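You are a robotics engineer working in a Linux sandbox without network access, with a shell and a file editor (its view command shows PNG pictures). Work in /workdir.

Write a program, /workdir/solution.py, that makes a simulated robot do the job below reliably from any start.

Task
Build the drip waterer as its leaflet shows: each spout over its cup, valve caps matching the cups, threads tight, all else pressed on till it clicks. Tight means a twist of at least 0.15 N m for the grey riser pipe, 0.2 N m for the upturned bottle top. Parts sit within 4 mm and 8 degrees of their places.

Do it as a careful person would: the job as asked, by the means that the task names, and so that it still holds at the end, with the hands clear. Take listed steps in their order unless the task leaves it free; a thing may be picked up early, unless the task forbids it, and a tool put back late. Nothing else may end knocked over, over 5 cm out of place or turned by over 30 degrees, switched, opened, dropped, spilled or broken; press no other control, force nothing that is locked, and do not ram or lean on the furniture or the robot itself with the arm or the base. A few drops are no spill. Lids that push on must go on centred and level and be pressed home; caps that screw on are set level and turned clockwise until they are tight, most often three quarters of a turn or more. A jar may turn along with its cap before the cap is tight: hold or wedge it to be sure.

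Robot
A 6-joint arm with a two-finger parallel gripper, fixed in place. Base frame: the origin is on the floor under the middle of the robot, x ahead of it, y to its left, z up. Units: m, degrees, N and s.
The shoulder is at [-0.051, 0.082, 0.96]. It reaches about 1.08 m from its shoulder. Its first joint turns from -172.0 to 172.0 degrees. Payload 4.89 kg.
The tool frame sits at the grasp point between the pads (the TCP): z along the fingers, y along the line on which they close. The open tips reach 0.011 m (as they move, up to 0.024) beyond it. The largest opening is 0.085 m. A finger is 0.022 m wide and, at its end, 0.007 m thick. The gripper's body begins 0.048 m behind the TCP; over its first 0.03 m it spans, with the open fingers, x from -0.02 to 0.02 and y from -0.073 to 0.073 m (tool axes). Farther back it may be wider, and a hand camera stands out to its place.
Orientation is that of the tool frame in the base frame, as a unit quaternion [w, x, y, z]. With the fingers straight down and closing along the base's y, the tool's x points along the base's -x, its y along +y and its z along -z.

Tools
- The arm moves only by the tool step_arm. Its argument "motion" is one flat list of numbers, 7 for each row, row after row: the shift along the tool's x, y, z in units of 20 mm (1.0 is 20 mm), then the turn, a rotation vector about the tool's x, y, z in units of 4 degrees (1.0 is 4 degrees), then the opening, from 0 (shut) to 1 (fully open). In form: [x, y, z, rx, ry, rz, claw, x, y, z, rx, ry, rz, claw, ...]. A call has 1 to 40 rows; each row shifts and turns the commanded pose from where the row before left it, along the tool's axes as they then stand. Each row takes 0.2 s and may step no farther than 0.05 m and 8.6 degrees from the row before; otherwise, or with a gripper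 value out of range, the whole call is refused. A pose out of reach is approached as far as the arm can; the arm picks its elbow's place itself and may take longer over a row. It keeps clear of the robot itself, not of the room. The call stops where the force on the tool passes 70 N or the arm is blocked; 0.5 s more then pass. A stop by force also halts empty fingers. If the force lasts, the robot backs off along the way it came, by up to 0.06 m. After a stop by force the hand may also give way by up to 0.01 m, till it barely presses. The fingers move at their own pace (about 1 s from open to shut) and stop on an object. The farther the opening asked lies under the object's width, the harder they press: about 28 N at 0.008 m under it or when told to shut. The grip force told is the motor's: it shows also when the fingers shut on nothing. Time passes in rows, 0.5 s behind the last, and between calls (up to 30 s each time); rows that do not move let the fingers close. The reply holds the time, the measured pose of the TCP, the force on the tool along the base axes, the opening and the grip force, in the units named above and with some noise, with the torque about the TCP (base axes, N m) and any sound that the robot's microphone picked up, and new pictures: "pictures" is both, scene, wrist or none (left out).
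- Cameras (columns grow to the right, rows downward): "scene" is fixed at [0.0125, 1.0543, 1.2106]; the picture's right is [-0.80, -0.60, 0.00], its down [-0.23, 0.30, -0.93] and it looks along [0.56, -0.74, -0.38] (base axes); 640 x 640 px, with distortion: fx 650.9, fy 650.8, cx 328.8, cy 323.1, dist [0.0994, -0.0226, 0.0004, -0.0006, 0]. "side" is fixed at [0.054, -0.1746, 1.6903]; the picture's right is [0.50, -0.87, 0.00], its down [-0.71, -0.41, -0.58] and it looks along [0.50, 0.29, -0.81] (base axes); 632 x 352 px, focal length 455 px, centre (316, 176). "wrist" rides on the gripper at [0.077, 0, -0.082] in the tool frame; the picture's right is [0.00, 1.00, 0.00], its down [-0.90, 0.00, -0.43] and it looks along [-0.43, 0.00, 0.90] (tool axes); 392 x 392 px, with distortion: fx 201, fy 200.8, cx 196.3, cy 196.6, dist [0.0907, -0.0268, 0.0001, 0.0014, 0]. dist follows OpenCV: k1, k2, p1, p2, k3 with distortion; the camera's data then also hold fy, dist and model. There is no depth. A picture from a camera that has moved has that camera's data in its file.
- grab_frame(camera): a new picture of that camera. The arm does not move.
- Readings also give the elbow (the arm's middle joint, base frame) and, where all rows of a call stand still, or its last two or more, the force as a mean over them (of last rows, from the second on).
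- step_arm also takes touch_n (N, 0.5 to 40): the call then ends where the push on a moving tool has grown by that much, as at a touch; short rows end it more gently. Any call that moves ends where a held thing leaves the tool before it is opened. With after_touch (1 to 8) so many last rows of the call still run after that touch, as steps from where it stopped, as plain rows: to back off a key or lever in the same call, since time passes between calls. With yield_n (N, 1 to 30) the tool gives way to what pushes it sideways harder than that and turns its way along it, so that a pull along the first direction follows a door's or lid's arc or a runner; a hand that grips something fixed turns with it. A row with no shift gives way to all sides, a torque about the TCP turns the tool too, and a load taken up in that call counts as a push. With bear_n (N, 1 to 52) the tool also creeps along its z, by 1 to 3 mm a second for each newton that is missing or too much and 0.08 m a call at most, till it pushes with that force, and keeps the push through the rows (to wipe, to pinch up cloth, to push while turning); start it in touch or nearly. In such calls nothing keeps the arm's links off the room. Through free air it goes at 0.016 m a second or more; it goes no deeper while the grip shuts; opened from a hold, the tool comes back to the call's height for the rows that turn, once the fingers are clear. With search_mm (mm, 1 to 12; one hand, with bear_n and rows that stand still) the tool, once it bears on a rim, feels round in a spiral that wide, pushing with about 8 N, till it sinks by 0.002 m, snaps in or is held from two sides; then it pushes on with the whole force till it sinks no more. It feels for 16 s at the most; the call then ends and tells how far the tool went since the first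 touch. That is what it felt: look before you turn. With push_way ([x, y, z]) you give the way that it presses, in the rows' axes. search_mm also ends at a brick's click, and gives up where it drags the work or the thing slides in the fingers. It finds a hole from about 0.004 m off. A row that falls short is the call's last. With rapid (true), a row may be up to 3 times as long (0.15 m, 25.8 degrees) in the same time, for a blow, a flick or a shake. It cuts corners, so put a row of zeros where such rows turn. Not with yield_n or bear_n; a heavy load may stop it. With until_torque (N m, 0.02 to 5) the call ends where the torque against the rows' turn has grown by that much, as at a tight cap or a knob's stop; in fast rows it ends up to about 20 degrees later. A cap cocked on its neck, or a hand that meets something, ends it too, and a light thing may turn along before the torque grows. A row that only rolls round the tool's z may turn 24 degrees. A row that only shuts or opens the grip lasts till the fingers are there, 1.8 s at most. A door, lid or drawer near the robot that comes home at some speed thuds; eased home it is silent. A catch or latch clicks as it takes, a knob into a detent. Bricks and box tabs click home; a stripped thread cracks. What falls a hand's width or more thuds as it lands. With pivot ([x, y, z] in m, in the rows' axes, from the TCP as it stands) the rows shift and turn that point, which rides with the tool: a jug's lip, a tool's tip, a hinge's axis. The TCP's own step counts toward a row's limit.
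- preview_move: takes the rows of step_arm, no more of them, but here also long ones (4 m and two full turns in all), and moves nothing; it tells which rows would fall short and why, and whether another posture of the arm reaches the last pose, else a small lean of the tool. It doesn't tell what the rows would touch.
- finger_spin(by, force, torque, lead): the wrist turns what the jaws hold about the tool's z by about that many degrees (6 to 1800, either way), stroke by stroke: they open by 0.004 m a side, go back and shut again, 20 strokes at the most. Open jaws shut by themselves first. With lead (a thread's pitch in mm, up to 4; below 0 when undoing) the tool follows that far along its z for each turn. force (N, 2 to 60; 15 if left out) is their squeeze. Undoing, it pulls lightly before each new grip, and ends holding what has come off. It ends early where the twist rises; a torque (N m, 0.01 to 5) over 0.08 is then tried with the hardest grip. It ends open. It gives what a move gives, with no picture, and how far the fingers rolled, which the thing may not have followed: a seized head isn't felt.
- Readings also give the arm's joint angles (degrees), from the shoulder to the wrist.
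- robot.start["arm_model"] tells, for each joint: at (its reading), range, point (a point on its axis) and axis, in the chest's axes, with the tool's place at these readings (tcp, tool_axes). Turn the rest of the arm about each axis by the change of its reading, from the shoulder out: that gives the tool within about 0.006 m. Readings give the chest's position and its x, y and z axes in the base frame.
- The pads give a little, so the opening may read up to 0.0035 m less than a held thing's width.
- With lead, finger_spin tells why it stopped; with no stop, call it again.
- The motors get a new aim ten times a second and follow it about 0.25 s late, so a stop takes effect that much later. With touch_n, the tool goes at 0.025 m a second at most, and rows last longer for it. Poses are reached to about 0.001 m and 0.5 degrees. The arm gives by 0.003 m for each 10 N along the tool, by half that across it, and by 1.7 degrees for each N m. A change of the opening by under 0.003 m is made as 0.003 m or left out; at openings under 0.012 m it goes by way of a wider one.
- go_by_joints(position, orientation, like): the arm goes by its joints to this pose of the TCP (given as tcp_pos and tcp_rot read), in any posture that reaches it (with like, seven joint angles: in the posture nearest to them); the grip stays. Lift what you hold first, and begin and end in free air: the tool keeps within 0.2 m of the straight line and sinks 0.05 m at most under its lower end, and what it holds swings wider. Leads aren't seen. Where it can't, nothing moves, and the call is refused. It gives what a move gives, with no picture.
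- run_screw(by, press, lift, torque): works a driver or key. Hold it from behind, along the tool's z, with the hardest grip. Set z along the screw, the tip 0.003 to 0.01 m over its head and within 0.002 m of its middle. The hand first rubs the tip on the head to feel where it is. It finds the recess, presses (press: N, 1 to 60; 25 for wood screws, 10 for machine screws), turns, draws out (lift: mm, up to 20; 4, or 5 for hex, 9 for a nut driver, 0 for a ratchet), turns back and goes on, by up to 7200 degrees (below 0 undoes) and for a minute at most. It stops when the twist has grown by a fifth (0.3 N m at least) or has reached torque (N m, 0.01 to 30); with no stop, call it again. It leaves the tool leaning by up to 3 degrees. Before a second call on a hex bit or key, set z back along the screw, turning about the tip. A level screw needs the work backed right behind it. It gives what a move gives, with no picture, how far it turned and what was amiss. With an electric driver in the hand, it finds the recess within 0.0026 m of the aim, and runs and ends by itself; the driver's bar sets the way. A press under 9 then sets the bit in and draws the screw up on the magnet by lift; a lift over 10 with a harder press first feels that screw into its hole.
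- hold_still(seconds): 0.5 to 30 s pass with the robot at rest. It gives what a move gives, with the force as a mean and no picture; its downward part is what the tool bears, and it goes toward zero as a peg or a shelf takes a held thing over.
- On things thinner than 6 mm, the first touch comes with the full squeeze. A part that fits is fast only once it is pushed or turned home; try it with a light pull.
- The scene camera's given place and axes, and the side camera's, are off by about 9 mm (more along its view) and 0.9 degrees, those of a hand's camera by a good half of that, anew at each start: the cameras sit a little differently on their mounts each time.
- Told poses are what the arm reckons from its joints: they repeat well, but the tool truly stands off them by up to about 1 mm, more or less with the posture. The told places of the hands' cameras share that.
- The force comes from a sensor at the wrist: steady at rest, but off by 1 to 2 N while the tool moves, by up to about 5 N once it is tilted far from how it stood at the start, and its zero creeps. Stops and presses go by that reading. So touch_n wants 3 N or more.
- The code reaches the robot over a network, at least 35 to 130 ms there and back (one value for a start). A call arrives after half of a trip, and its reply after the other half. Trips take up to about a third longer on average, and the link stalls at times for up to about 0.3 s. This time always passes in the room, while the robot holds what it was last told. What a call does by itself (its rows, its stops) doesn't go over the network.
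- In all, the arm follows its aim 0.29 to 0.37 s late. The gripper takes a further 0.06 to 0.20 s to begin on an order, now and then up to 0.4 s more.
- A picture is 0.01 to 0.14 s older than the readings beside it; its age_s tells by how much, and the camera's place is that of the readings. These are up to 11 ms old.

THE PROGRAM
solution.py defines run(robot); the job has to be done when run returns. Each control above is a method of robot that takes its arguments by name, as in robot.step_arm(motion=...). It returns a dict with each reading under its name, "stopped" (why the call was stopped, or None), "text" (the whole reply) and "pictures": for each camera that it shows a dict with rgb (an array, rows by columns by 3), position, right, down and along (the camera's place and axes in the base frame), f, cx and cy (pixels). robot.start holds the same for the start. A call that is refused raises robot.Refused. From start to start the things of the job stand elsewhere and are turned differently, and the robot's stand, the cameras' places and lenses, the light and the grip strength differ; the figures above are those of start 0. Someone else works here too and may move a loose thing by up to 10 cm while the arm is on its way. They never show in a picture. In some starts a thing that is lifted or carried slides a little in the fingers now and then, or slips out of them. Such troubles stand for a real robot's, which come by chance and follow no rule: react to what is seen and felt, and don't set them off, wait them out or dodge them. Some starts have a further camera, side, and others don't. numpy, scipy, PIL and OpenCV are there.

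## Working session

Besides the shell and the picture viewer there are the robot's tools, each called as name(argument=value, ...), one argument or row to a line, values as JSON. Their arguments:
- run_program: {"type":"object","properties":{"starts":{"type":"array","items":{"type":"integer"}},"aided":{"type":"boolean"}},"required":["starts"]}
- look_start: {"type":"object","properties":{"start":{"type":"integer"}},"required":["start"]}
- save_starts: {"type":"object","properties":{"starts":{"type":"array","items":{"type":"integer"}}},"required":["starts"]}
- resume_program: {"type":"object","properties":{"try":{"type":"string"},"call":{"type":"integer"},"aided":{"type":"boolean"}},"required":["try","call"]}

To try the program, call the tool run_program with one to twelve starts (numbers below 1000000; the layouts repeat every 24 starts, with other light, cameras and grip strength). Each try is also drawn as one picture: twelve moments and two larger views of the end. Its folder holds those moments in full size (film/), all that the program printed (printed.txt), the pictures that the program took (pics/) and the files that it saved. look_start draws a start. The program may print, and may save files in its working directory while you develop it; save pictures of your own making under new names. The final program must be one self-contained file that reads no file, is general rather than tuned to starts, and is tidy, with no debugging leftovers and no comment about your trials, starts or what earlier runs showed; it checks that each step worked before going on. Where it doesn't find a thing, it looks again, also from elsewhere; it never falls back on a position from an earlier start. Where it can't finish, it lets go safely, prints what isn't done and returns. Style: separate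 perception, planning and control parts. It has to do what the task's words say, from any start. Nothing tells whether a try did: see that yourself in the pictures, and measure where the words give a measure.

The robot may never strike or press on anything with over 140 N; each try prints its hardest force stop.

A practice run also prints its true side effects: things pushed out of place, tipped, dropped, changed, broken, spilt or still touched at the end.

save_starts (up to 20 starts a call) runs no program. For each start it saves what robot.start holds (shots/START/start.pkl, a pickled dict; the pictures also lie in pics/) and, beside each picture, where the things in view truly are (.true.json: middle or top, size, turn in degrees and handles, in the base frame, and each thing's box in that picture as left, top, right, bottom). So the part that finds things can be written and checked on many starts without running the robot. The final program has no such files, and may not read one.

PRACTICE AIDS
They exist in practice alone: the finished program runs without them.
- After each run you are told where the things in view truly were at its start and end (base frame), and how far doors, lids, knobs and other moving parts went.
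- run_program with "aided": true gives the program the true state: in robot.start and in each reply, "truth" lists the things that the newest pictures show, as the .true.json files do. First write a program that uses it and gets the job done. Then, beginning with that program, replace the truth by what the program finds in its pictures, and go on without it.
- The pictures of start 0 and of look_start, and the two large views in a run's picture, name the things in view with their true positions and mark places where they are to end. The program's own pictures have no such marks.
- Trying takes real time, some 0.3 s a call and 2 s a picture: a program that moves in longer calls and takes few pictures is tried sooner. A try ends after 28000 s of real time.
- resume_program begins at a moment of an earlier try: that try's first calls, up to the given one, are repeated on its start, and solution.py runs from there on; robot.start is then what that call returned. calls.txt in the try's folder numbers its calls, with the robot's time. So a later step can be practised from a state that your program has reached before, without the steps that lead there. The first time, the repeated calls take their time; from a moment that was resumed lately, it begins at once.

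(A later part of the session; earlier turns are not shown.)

View /workdir/v/a.png

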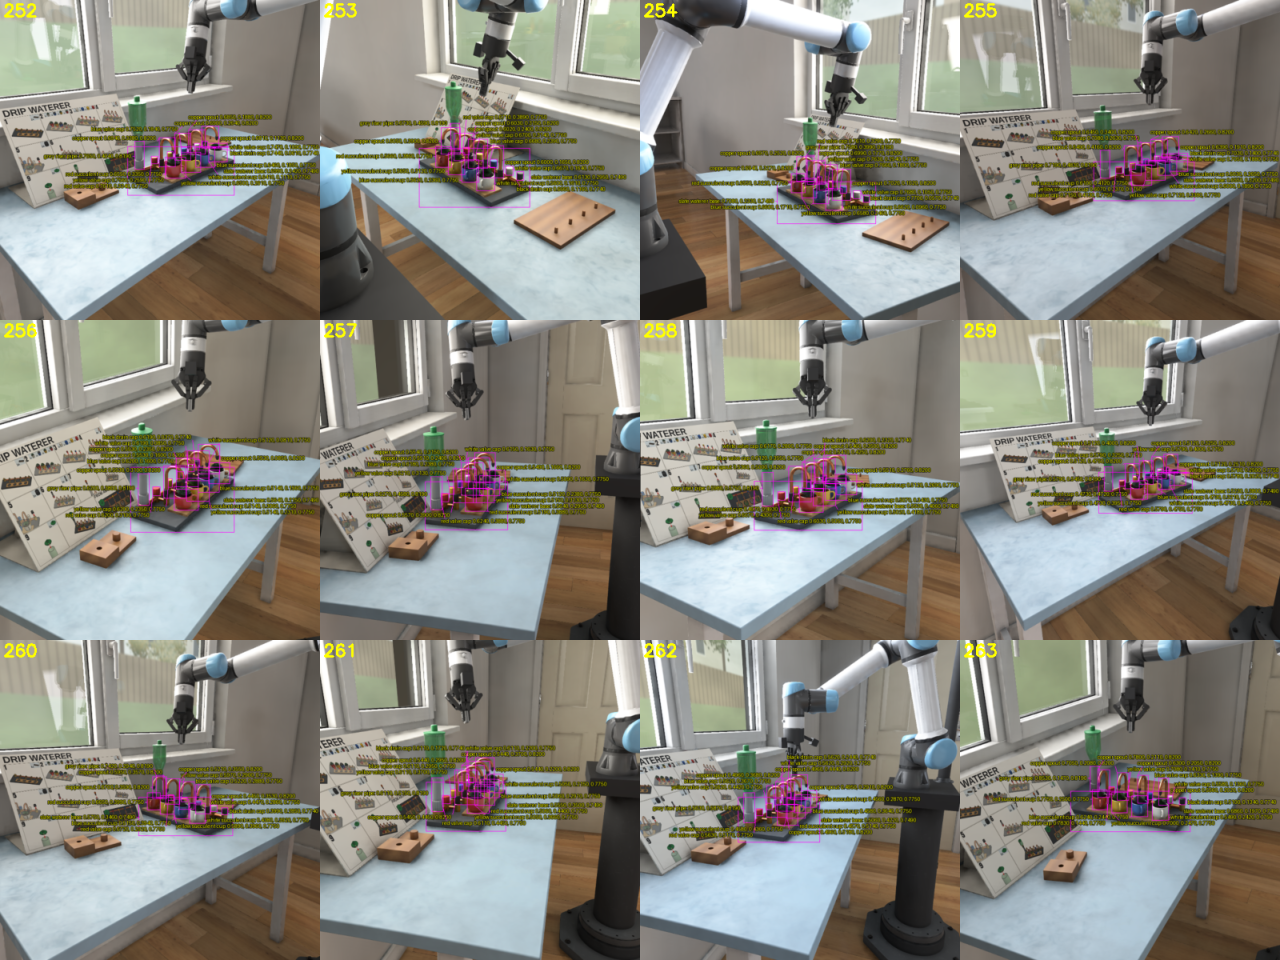

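run_program(
  starts=[240,241,242,243,244,245,246,247,248,249,250,251],
)

```text
start 240: the program ran to its end; ended at 1307 s after 664 calls; force stops 0; side effects: none; picture: runs/054_start240/film.png
truly, at the start (base frame, m): slate waterer base middle [0.62, 0.204, 0.749], turned -92.0 degrees; red succulent cup middle [0.406, -0.097, 0.757], turned 76.0 degrees; orange strainer middle [0.645, 0.45, 0.74], turned -66.0 degrees; blue succulent cup middle [0.413, 0.014, 0.757], turned -83.0 degrees; white succulent cup middle [0.418, 0.495, 0.757], turned -23.0 degrees; yellow succulent cup middle [0.529, 0.538, 0.757], turned -82.0 degrees; blue valve cap middle [0.5, 0.162, 0.73], turned -142.0 degrees; yellow valve cap middle [0.359, 0.239, 0.73], turned -57.0 degrees; copper spout middle [0.619, -0.139, 0.787], turned 160.0 degrees; copper spout middle [0.562, -0.119, 0.787], turned 160.0 degrees; copper spout middle [0.675, -0.16, 0.787], turned 160.0 degrees; white valve cap middle [0.458, 0.239, 0.73], turned 160.0 degrees; copper spout middle [0.732, -0.18, 0.787], turned 160.0 degrees; black drain cap middle [0.4, 0.162, 0.73], turned -84.0 degrees; grey riser pipe middle [0.465, 0.345, 0.735], turned -44.0 degrees; red valve cap middle [0.422, 0.088, 0.73], turned 96.0 degrees
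truly, at the end (base frame, m): slate waterer base middle [0.621, 0.204, 0.749], turned -92.0 degrees; red succulent cup middle [0.574, 0.297, 0.775], turned -151.0 degrees; orange strainer middle [0.683, 0.367, 0.87], turned -103.0 degrees; blue succulent cup middle [0.569, 0.146, 0.775], turned -152.0 degrees; white succulent cup middle [0.565, 0.072, 0.775], turned -154.0 degrees; yellow succulent cup middle [0.572, 0.222, 0.775], turned -154.0 degrees; blue valve cap middle [0.675, 0.147, 0.775], turned -160.0 degrees; yellow valve cap middle [0.677, 0.222, 0.775], turned -63.0 degrees; copper spout middle [0.608, 0.15, 0.82], turned -92.0 degrees; copper spout middle [0.605, 0.075, 0.82], turned -92.0 degrees; copper spout middle [0.611, 0.226, 0.82], turned -95.0 degrees; white valve cap middle [0.672, 0.072, 0.775], turned 150.0 degrees; copper spout middle [0.614, 0.3, 0.82], turned -92.0 degrees; black drain cap middle [0.67, 0.024, 0.774], turned -91.0 degrees; grey riser pipe middle [0.683, 0.367, 0.819], turned -173.0 degrees; red valve cap middle [0.68, 0.297, 0.775], turned 109.0 degrees
yellow valve cap: the fingers did not get hold of it
The waterer is built.

start 241: the program ran to its end; ended at 1368 s after 688 calls; force stops 0; side effects: none; picture: runs/054_start241/film.png
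truly, at the start (base frame, m): slate waterer base middle [0.651, 0.246, 0.749], turned -91.0 degrees; red succulent cup middle [0.522, -0.132, 0.757], turned -153.0 degrees; orange strainer middle [0.429, 0.573, 0.74], turned 70.0 degrees; blue succulent cup middle [0.449, 0.191, 0.757], turned 63.0 degrees; white succulent cup middle [0.466, 0.458, 0.757], turned -97.0 degrees; yellow succulent cup middle [0.512, 0.581, 0.757], turned -143.0 degrees; blue valve cap middle [0.441, 0.681, 0.73], turned 64.0 degrees; yellow valve cap middle [0.852, 0.271, 0.73], turned -131.0 degrees; copper spout middle [0.727, -0.105, 0.787], turned 148.0 degrees; copper spout middle [0.676, -0.073, 0.787], turned 148.0 degrees; copper spout middle [0.777, -0.137, 0.787], turned 148.0 degrees; white valve cap middle [0.462, 0.291, 0.73], turned -9.0 degrees; copper spout middle [0.828, -0.169, 0.787], turned 148.0 degrees; black drain cap middle [0.814, 0.192, 0.73], turned 52.0 degrees; grey riser pipe middle [0.593, 0.544, 0.735], turned 68.0 degrees; red valve cap middle [0.781, 0.254, 0.73], turned -118.0 degrees
truly, at the end (base frame, m): slate waterer base middle [0.651, 0.247, 0.749], turned -91.0 degrees; red succulent cup middle [0.603, 0.338, 0.775], turned -151.0 degrees; orange strainer middle [0.709, 0.411, 0.87], turned 39.0 degrees; blue succulent cup middle [0.6, 0.188, 0.775], turned -150.0 degrees; white succulent cup middle [0.598, 0.112, 0.775], turned -150.0 degrees; yellow succulent cup middle [0.601, 0.263, 0.775], turned -150.0 degrees; blue valve cap middle [0.706, 0.191, 0.775], turned 10.0 degrees; yellow valve cap middle [0.707, 0.266, 0.775], turned -162.0 degrees; copper spout middle [0.639, 0.191, 0.82], turned -90.0 degrees; copper spout middle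 [0.638, 0.117, 0.82], turned -91.0 degrees; copper spout middle [0.64, 0.267, 0.82], turned -91.0 degrees; white valve cap middle [0.705, 0.116, 0.775], turned -24.0 degrees; copper spout middle [0.641, 0.341, 0.82], turned -90.0 degrees; black drain cap middle [0.704, 0.068, 0.774], turned 51.0 degrees; grey riser pipe middle [0.709, 0.411, 0.819], turned 145.0 degrees; red valve cap middle [0.708, 0.341, 0.775], turned -107.0 degrees
strainer: it slipped out of the fingers
The waterer is built.

start 242: the program ran to its end; ended at 1286 s after 614 calls; force stops 0; side effects: none; picture: runs/054_start242/film.png
truly, at the start (base frame, m): slate waterer base middle [0.618, 0.296, 0.749], turned -83.0 degrees; red succulent cup middle [0.447, 0.191, 0.757], turned -38.0 degrees; orange strainer middle [0.502, 0.607, 0.728], turned -98.0 degrees; blue succulent cup middle [0.515, -0.005, 0.757], turned 77.0 degrees; white succulent cup middle [0.448, 0.535, 0.757], turned 58.0 degrees; yellow succulent cup middle [0.439, 0.369, 0.757], turned 142.0 degrees; blue valve cap middle [0.621, 0.709, 0.73], turned 19.0 degrees; yellow valve cap middle [0.413, 0.03, 0.73], turned 16.0 degrees; copper spout middle [0.699, -0.033, 0.787], turned 164.0 degrees; copper spout middle [0.642, -0.016, 0.787], turned 164.0 degrees; copper spout middle [0.757, -0.05, 0.787], turned 164.0 degrees; white valve cap middle [0.835, 0.296, 0.73], turned 113.0 degrees; copper spout middle [0.814, -0.067, 0.787], turned 164.0 degrees; black drain cap middle [0.418, 0.095, 0.73], turned 8.0 degrees; grey riser pipe middle [0.463, 0.701, 0.735], turned -86.0 degrees; red valve cap middle [0.764, 0.312, 0.73], turned -146.0 degrees
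truly, at the end (base frame, m): slate waterer base middle [0.618, 0.296, 0.749], turned -83.0 degrees; red succulent cup middle [0.558, 0.38, 0.775], turned -144.0 degrees; orange strainer middle [0.653, 0.467, 0.87], turned -85.0 degrees; blue succulent cup middle [0.577, 0.231, 0.775], turned -142.0 degrees; white succulent cup middle [0.586, 0.156, 0.775], turned -143.0 degrees; yellow succulent cup middle [0.567, 0.305, 0.775], turned -142.0 degrees; blue valve cap middle [0.681, 0.249, 0.775], turned -33.0 degrees; yellow valve cap middle [0.671, 0.323, 0.775], turned 57.0 degrees; copper spout middle [0.615, 0.24, 0.82], turned -82.0 degrees; copper spout middle [0.625, 0.166, 0.82], turned -82.0 degrees; copper spout middle [0.605, 0.314, 0.82], turned -83.0 degrees; white valve cap middle [0.691, 0.174, 0.775], turned 105.0 degrees; copper spout middle [0.595, 0.389, 0.82], turned -82.0 degrees; black drain cap middle [0.697, 0.127, 0.774], turned 27.0 degrees; grey riser pipe middle [0.652, 0.467, 0.819], turned -32.0 degrees; red valve cap middle [0.661, 0.397, 0.775], turned -136.0 degrees
The waterer is built.

start 243: the program ran to its end; ended at 1203 s after 624 calls; force stops 0; side effects: none; picture: runs/054_start243/film.png
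truly, at the start (base frame, m): slate waterer base middle [0.478, 0.182, 0.749], turned -99.0 degrees; red succulent cup middle [0.274, 0.09, 0.757], turned 148.0 degrees; orange strainer middle [0.563, 0.423, 0.74], turned -29.0 degrees; blue succulent cup middle [0.337, -0.154, 0.757], turned -119.0 degrees; white succulent cup middle [0.299, 0.384, 0.757], turned 46.0 degrees; yellow succulent cup middle [0.485, 0.572, 0.757], turned -93.0 degrees; blue valve cap middle [0.262, 0.173, 0.73], turned 18.0 degrees; yellow valve cap middle [0.276, 0.263, 0.73], turned 123.0 degrees; copper spout middle [0.532, -0.142, 0.787], turned -175.0 degrees; copper spout middle [0.472, -0.147, 0.787], turned -175.0 degrees; copper spout middle [0.591, -0.136, 0.787], turned -175.0 degrees; white valve cap middle [0.32, -0.036, 0.73], turned -82.0 degrees; copper spout middle [0.651, -0.131, 0.787], turned -175.0 degrees; black drain cap middle [0.277, -0.073, 0.73], turned -93.0 degrees; grey riser pipe middle [0.433, 0.473, 0.735], turned 178.0 degrees; red valve cap middle [0.625, 0.179, 0.73], turned -15.0 degrees
truly, at the end (base frame, m): slate waterer base middle [0.478, 0.182, 0.749], turned -99.0 degrees; red succulent cup middle [0.443, 0.279, 0.775], turned -157.0 degrees; orange strainer middle [0.558, 0.337, 0.87], turned -41.0 degrees; blue succulent cup middle [0.42, 0.131, 0.775], turned -160.0 degrees; white succulent cup middle [0.408, 0.057, 0.775], turned -159.0 degrees; yellow succulent cup middle [0.431, 0.204, 0.775], turned -158.0 degrees; blue valve cap middle [0.525, 0.119, 0.775], turned -1.0 degrees; yellow valve cap middle [0.536, 0.194, 0.775], turned 101.0 degrees; copper spout middle [0.459, 0.129, 0.82], turned -98.0 degrees; copper spout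 middle [0.447, 0.055, 0.82], turned -99.0 degrees; copper spout middle [0.47, 0.203, 0.82], turned -98.0 degrees; white valve cap middle [0.513, 0.045, 0.775], turned -51.0 degrees; copper spout middle [0.481, 0.278, 0.82], turned -98.0 degrees; black drain cap middle [0.506, -0.002, 0.774], turned -46.0 degrees; grey riser pipe middle [0.558, 0.337, 0.819], turned 66.0 degrees; red valve cap middle [0.547, 0.268, 0.775], turned 4.0 degrees
The waterer is built.

start 244: the program ran to its end; ended at 1437 s after 743 calls; force stops 0; side effects: none; picture: runs/054_start244/film.png
truly, at the start (base frame, m): slate waterer base middle [0.565, 0.172, 0.749], turned -91.0 degrees; red succulent cup middle [0.384, -0.074, 0.757], turned 145.0 degrees; orange strainer middle [0.591, 0.618, 0.74], turned -124.0 degrees; blue succulent cup middle [0.373, -0.209, 0.757], turned 94.0 degrees; white succulent cup middle [0.454, 0.448, 0.757], turned -6.0 degrees; yellow succulent cup middle [0.358, 0.534, 0.757], turned -177.0 degrees; blue valve cap middle [0.45, 0.308, 0.73], turned 25.0 degrees; yellow valve cap middle [0.754, 0.176, 0.73], turned -148.0 degrees; copper spout middle [0.56, -0.174, 0.787], turned 165.0 degrees; copper spout middle [0.502, -0.158, 0.787], turned 165.0 degrees; copper spout middle [0.618, -0.189, 0.787], turned 165.0 degrees; white valve cap middle [0.376, 0.242, 0.73], turned 111.0 degrees; copper spout middle [0.676, -0.205, 0.787], turned 165.0 degrees; black drain cap middle [0.388, 0.357, 0.73], turned 24.0 degrees; grey riser pipe middle [0.501, 0.516, 0.775], turned -59.0 degrees; red valve cap middle [0.433, 0.2, 0.73], turned -89.0 degrees
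truly, at the end (base frame, m): slate waterer base middle [0.565, 0.172, 0.749], turned -91.0 degrees; red succulent cup middle [0.518, 0.264, 0.775], turned -151.0 degrees; orange strainer middle [0.626, 0.335, 0.87], turned -159.0 degrees; blue succulent cup middle [0.514, 0.114, 0.775], turned -152.0 degrees; white succulent cup middle [0.513, 0.038, 0.775], turned -154.0 degrees; yellow succulent cup middle [0.516, 0.19, 0.775], turned -152.0 degrees; blue valve cap middle [0.62, 0.115, 0.775], turned 12.0 degrees; yellow valve cap middle [0.622, 0.19, 0.775], turned -151.0 degrees; copper spout middle [0.554, 0.117, 0.82], turned -91.0 degrees; copper spout middle [0.552, 0.042, 0.82], turned -91.0 degrees; copper spout middle [0.555, 0.192, 0.82], turned -91.0 degrees; white valve cap middle [0.618, 0.04, 0.775], turned 76.0 degrees; copper spout middle [0.557, 0.267, 0.82], turned -91.0 degrees; black drain cap middle [0.617, -0.008, 0.774], turned -13.0 degrees; grey riser pipe middle [0.625, 0.335, 0.819], turned -69.0 degrees; red valve cap middle [0.624, 0.265, 0.775], turned -87.0 degrees
red cup: it is not to be seen in its place
yellow cup: it slipped out of the fingers
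The waterer is built.

start 245: the program ran to its end; ended at 1455 s after 725 calls; force stops 0; side effects: none; picture: runs/054_start245/film.png
truly, at the start (base frame, m): slate waterer base middle [0.665, 0.255, 0.749], turned -87.0 degrees; red succulent cup middle [0.547, -0.015, 0.757], turned 21.0 degrees; orange strainer middle [0.673, 0.638, 0.745], turned -170.0 degrees; blue succulent cup middle [0.497, 0.135, 0.757], turned -40.0 degrees; white succulent cup middle [0.46, 0.302, 0.757], turned 63.0 degrees; yellow succulent cup middle [0.447, 0.593, 0.757], turned -126.0 degrees; blue valve cap middle [0.53, 0.416, 0.73], turned 48.0 degrees; yellow valve cap middle [0.486, 0.475, 0.73], turned -163.0 degrees; copper spout middle [0.762, -0.11, 0.787], turned 176.0 degrees; copper spout middle [0.702, -0.106, 0.787], turned 176.0 degrees; copper spout middle [0.822, -0.114, 0.787], turned 176.0 degrees; white valve cap middle [0.446, 0.406, 0.73], turned -20.0 degrees; copper spout middle [0.882, -0.118, 0.787], turned 176.0 degrees; black drain cap middle [0.539, 0.212, 0.73], turned -67.0 degrees; grey riser pipe middle [0.596, 0.571, 0.735], turned 62.0 degrees; red valve cap middle [0.537, 0.342, 0.73], turned -146.0 degrees
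truly, at the end (base frame, m): slate waterer base middle [0.665, 0.255, 0.749], turned -87.0 degrees; red succulent cup middle [0.612, 0.342, 0.775], turned -147.0 degrees; orange strainer middle [0.714, 0.422, 0.87], turned -164.0 degrees; blue succulent cup middle [0.618, 0.192, 0.775], turned -148.0 degrees; white succulent cup middle [0.622, 0.118, 0.775], turned -145.0 degrees; yellow succulent cup middle [0.616, 0.267, 0.775], turned -144.0 degrees; blue valve cap middle [0.723, 0.202, 0.775], turned 19.0 degrees; yellow valve cap middle [0.72, 0.277, 0.775], turned 172.0 degrees; copper spout middle [0.654, 0.274, 0.82], turned -88.0 degrees; copper spout middle [0.65, 0.349, 0.82], turned -88.0 degrees; copper spout middle [0.657, 0.2, 0.82], turned -88.0 degrees; white valve cap middle [0.727, 0.127, 0.775], turned -57.0 degrees; copper spout middle [0.66, 0.124, 0.82], turned -88.0 degrees; black drain cap middle [0.729, 0.079, 0.774], turned -66.0 degrees; grey riser pipe middle [0.714, 0.422, 0.819], turned 143.0 degrees; red valve cap middle [0.717, 0.352, 0.775], turned -100.0 degrees
lid: it slipped out of the fingers
The waterer is built.

start 246: the program ran to its end; ended at 1370 s after 675 calls; force stops 0; side effects: none; picture: runs/054_start246/film.png
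truly, at the start (base frame, m): slate waterer base middle [0.706, 0.287, 0.749], turned -91.0 degrees; red succulent cup middle [0.952, 0.109, 0.757], turned 7.0 degrees; orange strainer middle [0.592, 0.658, 0.74], turned -17.0 degrees; blue succulent cup middle [0.55, 0.246, 0.757], turned 120.0 degrees; white succulent cup middle [0.661, 0.561, 0.757], turned -11.0 degrees; yellow succulent cup middle [0.517, 0.629, 0.757], turned -80.0 degrees; blue valve cap middle [0.516, 0.151, 0.73], turned 16.0 degrees; yellow valve cap middle [0.545, 0.051, 0.73], turned -23.0 degrees; copper spout middle [0.692, -0.056, 0.787], turned 159.0 degrees; copper spout middle [0.636, -0.034, 0.787], turned 159.0 degrees; copper spout middle [0.748, -0.077, 0.787], turned 159.0 degrees; white valve cap middle [0.586, 0.603, 0.73], turned 50.0 degrees; copper spout middle [0.804, -0.099, 0.787], turned 159.0 degrees; black drain cap middle [0.838, 0.227, 0.73], turned -15.0 degrees; grey riser pipe middle [0.499, 0.388, 0.735], turned -38.0 degrees; red valve cap middle [0.588, 0.441, 0.73], turned 64.0 degrees
truly, at the end (base frame, m): slate waterer base middle [0.706, 0.287, 0.749], turned -91.0 degrees; red succulent cup middle [0.658, 0.378, 0.775], turned -148.0 degrees; orange strainer middle [0.764, 0.451, 0.87], turned -41.0 degrees; blue succulent cup middle [0.656, 0.229, 0.775], turned -149.0 degrees; white succulent cup middle [0.656, 0.153, 0.775], turned -152.0 degrees; yellow succulent cup middle [0.657, 0.303, 0.775], turned -152.0 degrees; blue valve cap middle [0.762, 0.232, 0.775], turned 28.0 degrees; yellow valve cap middle [0.762, 0.307, 0.775], turned 2.0 degrees; copper spout middle [0.695, 0.232, 0.82], turned -90.0 degrees; copper spout middle [0.694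, 0.157, 0.82], turned -90.0 degrees; copper spout middle [0.696, 0.307, 0.82], turned -91.0 degrees; white valve cap middle [0.761, 0.157, 0.775], turned 12.0 degrees; copper spout middle [0.696, 0.382, 0.82], turned -91.0 degrees; black drain cap middle [0.761, 0.109, 0.774], turned -43.0 degrees; grey riser pipe middle [0.764, 0.452, 0.819], turned 164.0 degrees; red valve cap middle [0.763, 0.382, 0.775], turned 50.0 degrees
bottle top: it slipped out of the fingers
The waterer is built.

start 247: the program ran to its end; ended at 1269 s after 630 calls; force stops 0; side effects: none; picture: runs/054_start247/film.png
truly, at the start (base frame, m): slate waterer base middle [0.555, 0.25, 0.749], turned -90.0 degrees; red succulent cup middle [0.317, 0.05, 0.757], turned -80.0 degrees; orange strainer middle [0.476, 0.531, 0.74], turned 138.0 degrees; blue succulent cup middle [0.389, -0.126, 0.757], turned 25.0 degrees; white succulent cup middle [0.462, 0.601, 0.757], turned 1.0 degrees; yellow succulent cup middle [0.338, 0.47, 0.757], turned 172.0 degrees; blue valve cap middle [0.412, 0.39, 0.73], turned 173.0 degrees; yellow valve cap middle [0.424, 0.045, 0.73], turned -125.0 degrees; copper spout middle [0.582, -0.123, 0.787], turned -150.0 degrees; copper spout middle [0.53, -0.153, 0.787], turned -150.0 degrees; copper spout middle [0.635, -0.094, 0.787], turned -150.0 degrees; white valve cap middle [0.749, 0.288, 0.73], turned 64.0 degrees; copper spout middle [0.687, -0.064, 0.787], turned -150.0 degrees; black drain cap middle [0.395, 0.136, 0.73], turned 71.0 degrees; grey riser pipe middle [0.394, 0.279, 0.735], turned 164.0 degrees; red valve cap middle [0.418, 0.207, 0.73], turned -156.0 degrees
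truly, at the end (base frame, m): slate waterer base middle [0.556, 0.25, 0.749], turned -90.0 degrees; red succulent cup middle [0.506, 0.342, 0.775], turned -153.0 degrees; orange strainer middle [0.612, 0.415, 0.87], turned 113.0 degrees; blue succulent cup middle [0.507, 0.191, 0.775], turned -154.0 degrees; white succulent cup middle [0.506, 0.116, 0.775], turned -153.0 degrees; yellow succulent cup middle [0.506, 0.266, 0.775], turned -150.0 degrees; blue valve cap middle [0.612, 0.194, 0.775], turned 146.0 degrees; yellow valve cap middle [0.612, 0.269, 0.775], turned -89.0 degrees; copper spout middle [0.545, 0.195, 0.82], turned -90.0 degrees; copper spout middle [0.545, 0.119, 0.82], turned -90.0 degrees; copper spout middle [0.545, 0.27, 0.82], turned -91.0 degrees; white valve cap middle [0.611, 0.119, 0.775], turned 4.0 degrees; copper spout middle [0.546, 0.344, 0.82], turned -89.0 degrees; black drain cap middle [0.611, 0.071, 0.774], turned 71.0 degrees; grey riser pipe middle [0.613, 0.414, 0.819], turned -47.0 degrees; red valve cap middle [0.612, 0.344, 0.775], turned -158.0 degrees
The waterer is built.

start 248: the program ran to its end; ended at 1262 s after 637 calls; force stops 0; side effects: none; picture: runs/054_start248/film.png
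truly, at the start (base frame, m): slate waterer base middle [0.705, 0.25, 0.749], turned -90.0 degrees; red succulent cup middle [0.531, 0.177, 0.757], turned 41.0 degrees; orange strainer middle [0.547, 0.447, 0.74], turned 20.0 degrees; blue succulent cup middle [0.502, -0.07, 0.757], turned -89.0 degrees; white succulent cup middle [0.487, 0.529, 0.757], turned 171.0 degrees; yellow succulent cup middle [0.673, 0.656, 0.757], turned 130.0 degrees; blue valve cap middle [0.505, 0.392, 0.73], turned 131.0 degrees; yellow valve cap middle [0.516, 0.046, 0.73], turned 9.0 degrees; copper spout middle [0.806, -0.1, 0.787], turned 175.0 degrees; copper spout middle [0.746, -0.095, 0.787], turned 175.0 degrees; copper spout middle [0.866, -0.105, 0.787], turned 175.0 degrees; white valve cap middle [0.577, 0.25, 0.73], turned 84.0 degrees; copper spout middle [0.925, -0.111, 0.787], turned 175.0 degrees; black drain cap middle [0.589, 0.44, 0.73], turned 104.0 degrees; grey riser pipe middle [0.589, 0.552, 0.735], turned -88.0 degrees; red valve cap middle [0.903, 0.224, 0.73], turned 46.0 degrees
truly, at the end (base frame, m): slate waterer base middle [0.705, 0.25, 0.749], turned -90.0 degrees; red succulent cup middle [0.655, 0.341, 0.775], turned -149.0 degrees; orange strainer middle [0.761, 0.416, 0.87], turned -3.0 degrees; blue succulent cup middle [0.656, 0.191, 0.775], turned -150.0 degrees; white succulent cup middle [0.656, 0.116, 0.775], turned -149.0 degrees; yellow succulent cup middle [0.656, 0.266, 0.775], turned -148.0 degrees; blue valve cap middle [0.761, 0.195, 0.775], turned 100.0 degrees; yellow valve cap middle [0.761, 0.27, 0.775], turned 30.0 degrees; copper spout middle [0.694, 0.27, 0.82], turned -90.0 degrees; copper spout middle [0.694, 0.345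, 0.82], turned -89.0 degrees; copper spout middle [0.694, 0.195, 0.82], turned -90.0 degrees; white valve cap middle [0.761, 0.12, 0.775], turned 66.0 degrees; copper spout middle [0.694, 0.12, 0.82], turned -90.0 degrees; black drain cap middle [0.761, 0.072, 0.774], turned 84.0 degrees; grey riser pipe middle [0.761, 0.415, 0.819], turned -60.0 degrees; red valve cap middle [0.761, 0.345, 0.775], turned 62.0 degrees
yellow cup: it is no longer where it was
The waterer is built.

start 249: the program ran to its end; ended at 3753 s after 1770 calls; force stops 0; side effects: none; picture: runs/054_start249/film.png
truly, at the start (base frame, m): slate waterer base middle [0.648, 0.169, 0.749], turned -92.0 degrees; red succulent cup middle [0.487, -0.084, 0.757], turned -81.0 degrees; orange strainer middle [0.56, 0.598, 0.74], turned -174.0 degrees; blue succulent cup middle [0.476, -0.194, 0.757], turned -115.0 degrees; white succulent cup middle [0.568, 0.491, 0.757], turned 126.0 degrees; yellow succulent cup middle [0.455, 0.559, 0.757], turned 80.0 degrees; blue valve cap middle [0.523, 0.409, 0.73], turned 176.0 degrees; yellow valve cap middle [0.821, 0.172, 0.73], turned 69.0 degrees; copper spout middle [0.692, -0.166, 0.787], turned -180.0 degrees; copper spout middle [0.632, -0.166, 0.787], turned -180.0 degrees; copper spout middle [0.752, -0.166, 0.787], turned -180.0 degrees; white valve cap middle [0.492, 0.267, 0.73], turned -8.0 degrees; copper spout middle [0.812, -0.165, 0.787], turned -180.0 degrees; black drain cap middle [0.405, 0.28, 0.73], turned -28.0 degrees; grey riser pipe middle [0.427, 0.343, 0.735], turned 8.0 degrees; red valve cap middle [0.479, 0.115, 0.73], turned 116.0 degrees
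truly, at the end (base frame, m): slate waterer base middle [0.648, 0.169, 0.749], turned -92.0 degrees; red succulent cup middle [0.603, 0.261, 0.775], turned -155.0 degrees; orange strainer middle [0.712, 0.332, 0.87], turned 146.0 degrees; blue succulent cup middle [0.596, 0.112, 0.775], turned -156.0 degrees; white succulent cup middle [0.594, 0.038, 0.775], turned -150.0 degrees; yellow succulent cup middle [0.599, 0.187, 0.775], turned -153.0 degrees; blue valve cap middle [0.702, 0.112, 0.775], turned 148.0 degrees; yellow valve cap middle [0.705, 0.187, 0.775], turned 65.0 degrees; copper spout middle [0.664, 0.097, 0.748], turned -2.0 degrees; copper spout middle [0.635, 0.115, 0.82], turned -92.0 degrees; copper spout middle [0.638, 0.19, 0.82], turned -92.0 degrees; white valve cap middle [0.699, 0.037, 0.775], turned -23.0 degrees; copper spout middle [0.642, 0.265, 0.82], turned -93.0 degrees; black drain cap middle [0.697, -0.011, 0.774], turned -95.0 degrees; grey riser pipe middle [0.711, 0.332, 0.819], turned 162.0 degrees; red valve cap middle [0.708, 0.262, 0.775], turned 125.0 degrees
yellow cup: it is no longer where it was
red cup's spout: it slipped out of the fingers
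blue cup's spout: it does not stand on its stem
blue cup's spout: there is no way to take it
blue cup's spout: there is no way to take it
white cup's spout: there is no way to take it
white cup's spout: there is no way to take it
white cup's spout: there is no way to take it
white cup's spout: there is no way to take it
white cup's spout: there is no way to take it
white cup's spout: there is no way to take it
white cup's spout: there is no way to take it
bottle top: it is no longer where it was
white cup's spout: there is no way to take it
white cup's spout: there is no way to take it
white cup's spout: there is no way to take it
white cup's spout: there is no way to take it
white cup's spout: there is no way to take it
white cup's spout: there is no way to take it
white cup's spout: there is no way to take it
white cup's spout: there is no way to take it
white cup's spout: there is no way to take it
white cup's spout: there is no way to take it
white cup's spout: there is no way to take it
white cup's spout: there is no way to take it
white cup's spout: there is no way to take it
white cup's spout: there is no way to take it
Not done: white cup's spout

start 250: the program ran to its end; ended at 9215 s after 3848 calls; force stops 0; side effects: none; picture: runs/054_start250/film.png
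truly, at the start (base frame, m): slate waterer base middle [0.583, 0.233, 0.749], turned -95.0 degrees; red succulent cup middle [0.407, 0.098, 0.757], turned 136.0 degrees; orange strainer middle [0.463, 0.397, 0.74], turned -78.0 degrees; blue succulent cup middle [0.447, -0.116, 0.757], turned 114.0 degrees; white succulent cup middle [0.406, 0.522, 0.757], turned 152.0 degrees; yellow succulent cup middle [0.458, 0.62, 0.757], turned -169.0 degrees; blue valve cap middle [0.362, 0.285, 0.73], turned -25.0 degrees; yellow valve cap middle [0.401, 0.331, 0.73], turned 149.0 degrees; copper spout middle [0.613, -0.112, 0.787], turned -172.0 degrees; copper spout middle [0.553, -0.12, 0.787], turned -172.0 degrees; copper spout middle [0.672, -0.104, 0.787], turned -172.0 degrees; white valve cap middle [0.745, 0.263, 0.73], turned 48.0 degrees; copper spout middle [0.732, -0.095, 0.787], turned -172.0 degrees; black drain cap middle [0.779, 0.116, 0.73], turned 46.0 degrees; grey riser pipe middle [0.664, 0.48, 0.735], turned -27.0 degrees; red valve cap middle [0.413, 0.194, 0.73], turned 14.0 degrees
truly, at the end (base frame, m): slate waterer base middle [0.582, 0.234, 0.749], turned -95.0 degrees; red succulent cup middle [0.541, 0.329, 0.775], turned -154.0 degrees; orange strainer middle [0.652, 0.394, 0.87], turned -94.0 degrees; blue succulent cup middle [0.528, 0.179, 0.775], turned -152.0 degrees; white succulent cup middle [0.522, 0.103, 0.775], turned -154.0 degrees; yellow succulent cup middle [0.534, 0.252, 0.775], turned -154.0 degrees; blue valve cap middle [0.634, 0.174, 0.775], turned -45.0 degrees; yellow valve cap middle [0.64, 0.249, 0.776], turned 138.0 degrees; copper spout middle [0.567, 0.18, 0.82], turned -94.0 degrees; copper spout middle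 [0.561, 0.105, 0.82], turned -94.0 degrees; copper spout middle [0.573, 0.255, 0.82], turned -95.0 degrees; white valve cap middle [0.628, 0.1, 0.776], turned 28.0 degrees; copper spout middle [0.579, 0.329, 0.82], turned -95.0 degrees; black drain cap middle [0.624, 0.052, 0.775], turned 40.0 degrees; grey riser pipe middle [0.651, 0.394, 0.819], turned -172.0 degrees; red valve cap middle [0.646, 0.324, 0.776], turned 9.0 degrees
bottle top: the fingers met something
bottle top: there is no way to take it
bottle top: there is no way to take it
bottle top: there is no way to take it
bottle top: the fingers did not get hold of it
bottle top: there is no way to take it
bottle top: there is no way to take it
strainer: there is no way to take it
strainer: there is no way to take it
strainer: there is no way to take it
strainer: there is no way to take it
strainer: there is no way to take it
strainer: there is no way to take it
strainer: there is no way to take it
strainer: there is no way to take it
strainer: there is no way to take it
strainer: there is no way to take it
Not done: strainer, bottle top, lid

start 251: the program ran to its end; ended at 1272 s after 652 calls; force stops 0; side effects: none; picture: runs/054_start251/film.png
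truly, at the start (base frame, m): slate waterer base middle [0.608, 0.197, 0.749], turned -91.0 degrees; red succulent cup middle [0.425, -0.087, 0.757], turned -178.0 degrees; orange strainer middle [0.358, 0.479, 0.74], turned -91.0 degrees; blue succulent cup middle [0.455, 0.09, 0.757], turned -88.0 degrees; white succulent cup middle [0.531, 0.479, 0.757], turned 10.0 degrees; yellow succulent cup middle [0.458, 0.238, 0.757], turned 64.0 degrees; blue valve cap middle [0.75, 0.155, 0.73], turned 160.0 degrees; yellow valve cap middle [0.355, 0.063, 0.73], turned -177.0 degrees; copper spout middle [0.574, -0.121, 0.787], turned 178.0 degrees; copper spout middle [0.514, -0.119, 0.787], turned 178.0 degrees; copper spout middle [0.634, -0.123, 0.787], turned 178.0 degrees; white valve cap middle [0.456, 0.022, 0.73], turned -75.0 degrees; copper spout middle [0.694, -0.125, 0.787], turned 178.0 degrees; black drain cap middle [0.793, 0.077, 0.73], turned 81.0 degrees; grey riser pipe middle [0.573, 0.584, 0.735], turned 95.0 degrees; red valve cap middle [0.438, 0.336, 0.73], turned -55.0 degrees
truly, at the end (base frame, m): slate waterer base middle [0.609, 0.197, 0.749], turned -91.0 degrees; red succulent cup middle [0.56, 0.289, 0.775], turned -152.0 degrees; orange strainer middle [0.668, 0.361, 0.87], turned -130.0 degrees; blue succulent cup middle [0.557, 0.138, 0.775], turned -150.0 degrees; white succulent cup middle [0.556, 0.063, 0.775], turned -152.0 degrees; yellow succulent cup middle [0.559, 0.213, 0.775], turned -151.0 degrees; blue valve cap middle [0.663, 0.141, 0.775], turned 160.0 degrees; yellow valve cap middle [0.665, 0.216, 0.775], turned -153.0 degrees; copper spout middle [0.597, 0.142, 0.82], turned -92.0 degrees; copper spout middle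 [0.595, 0.067, 0.82], turned -91.0 degrees; copper spout middle [0.598, 0.217, 0.82], turned -92.0 degrees; white valve cap middle [0.661, 0.066, 0.775], turned -58.0 degrees; copper spout middle [0.6, 0.292, 0.82], turned -91.0 degrees; black drain cap middle [0.66, 0.018, 0.774], turned 82.0 degrees; grey riser pipe middle [0.668, 0.361, 0.819], turned 165.0 degrees; red valve cap middle [0.667, 0.291, 0.775], turned -71.0 degrees
blue valve cap: the fingers did not get hold of it
The waterer is built.
```

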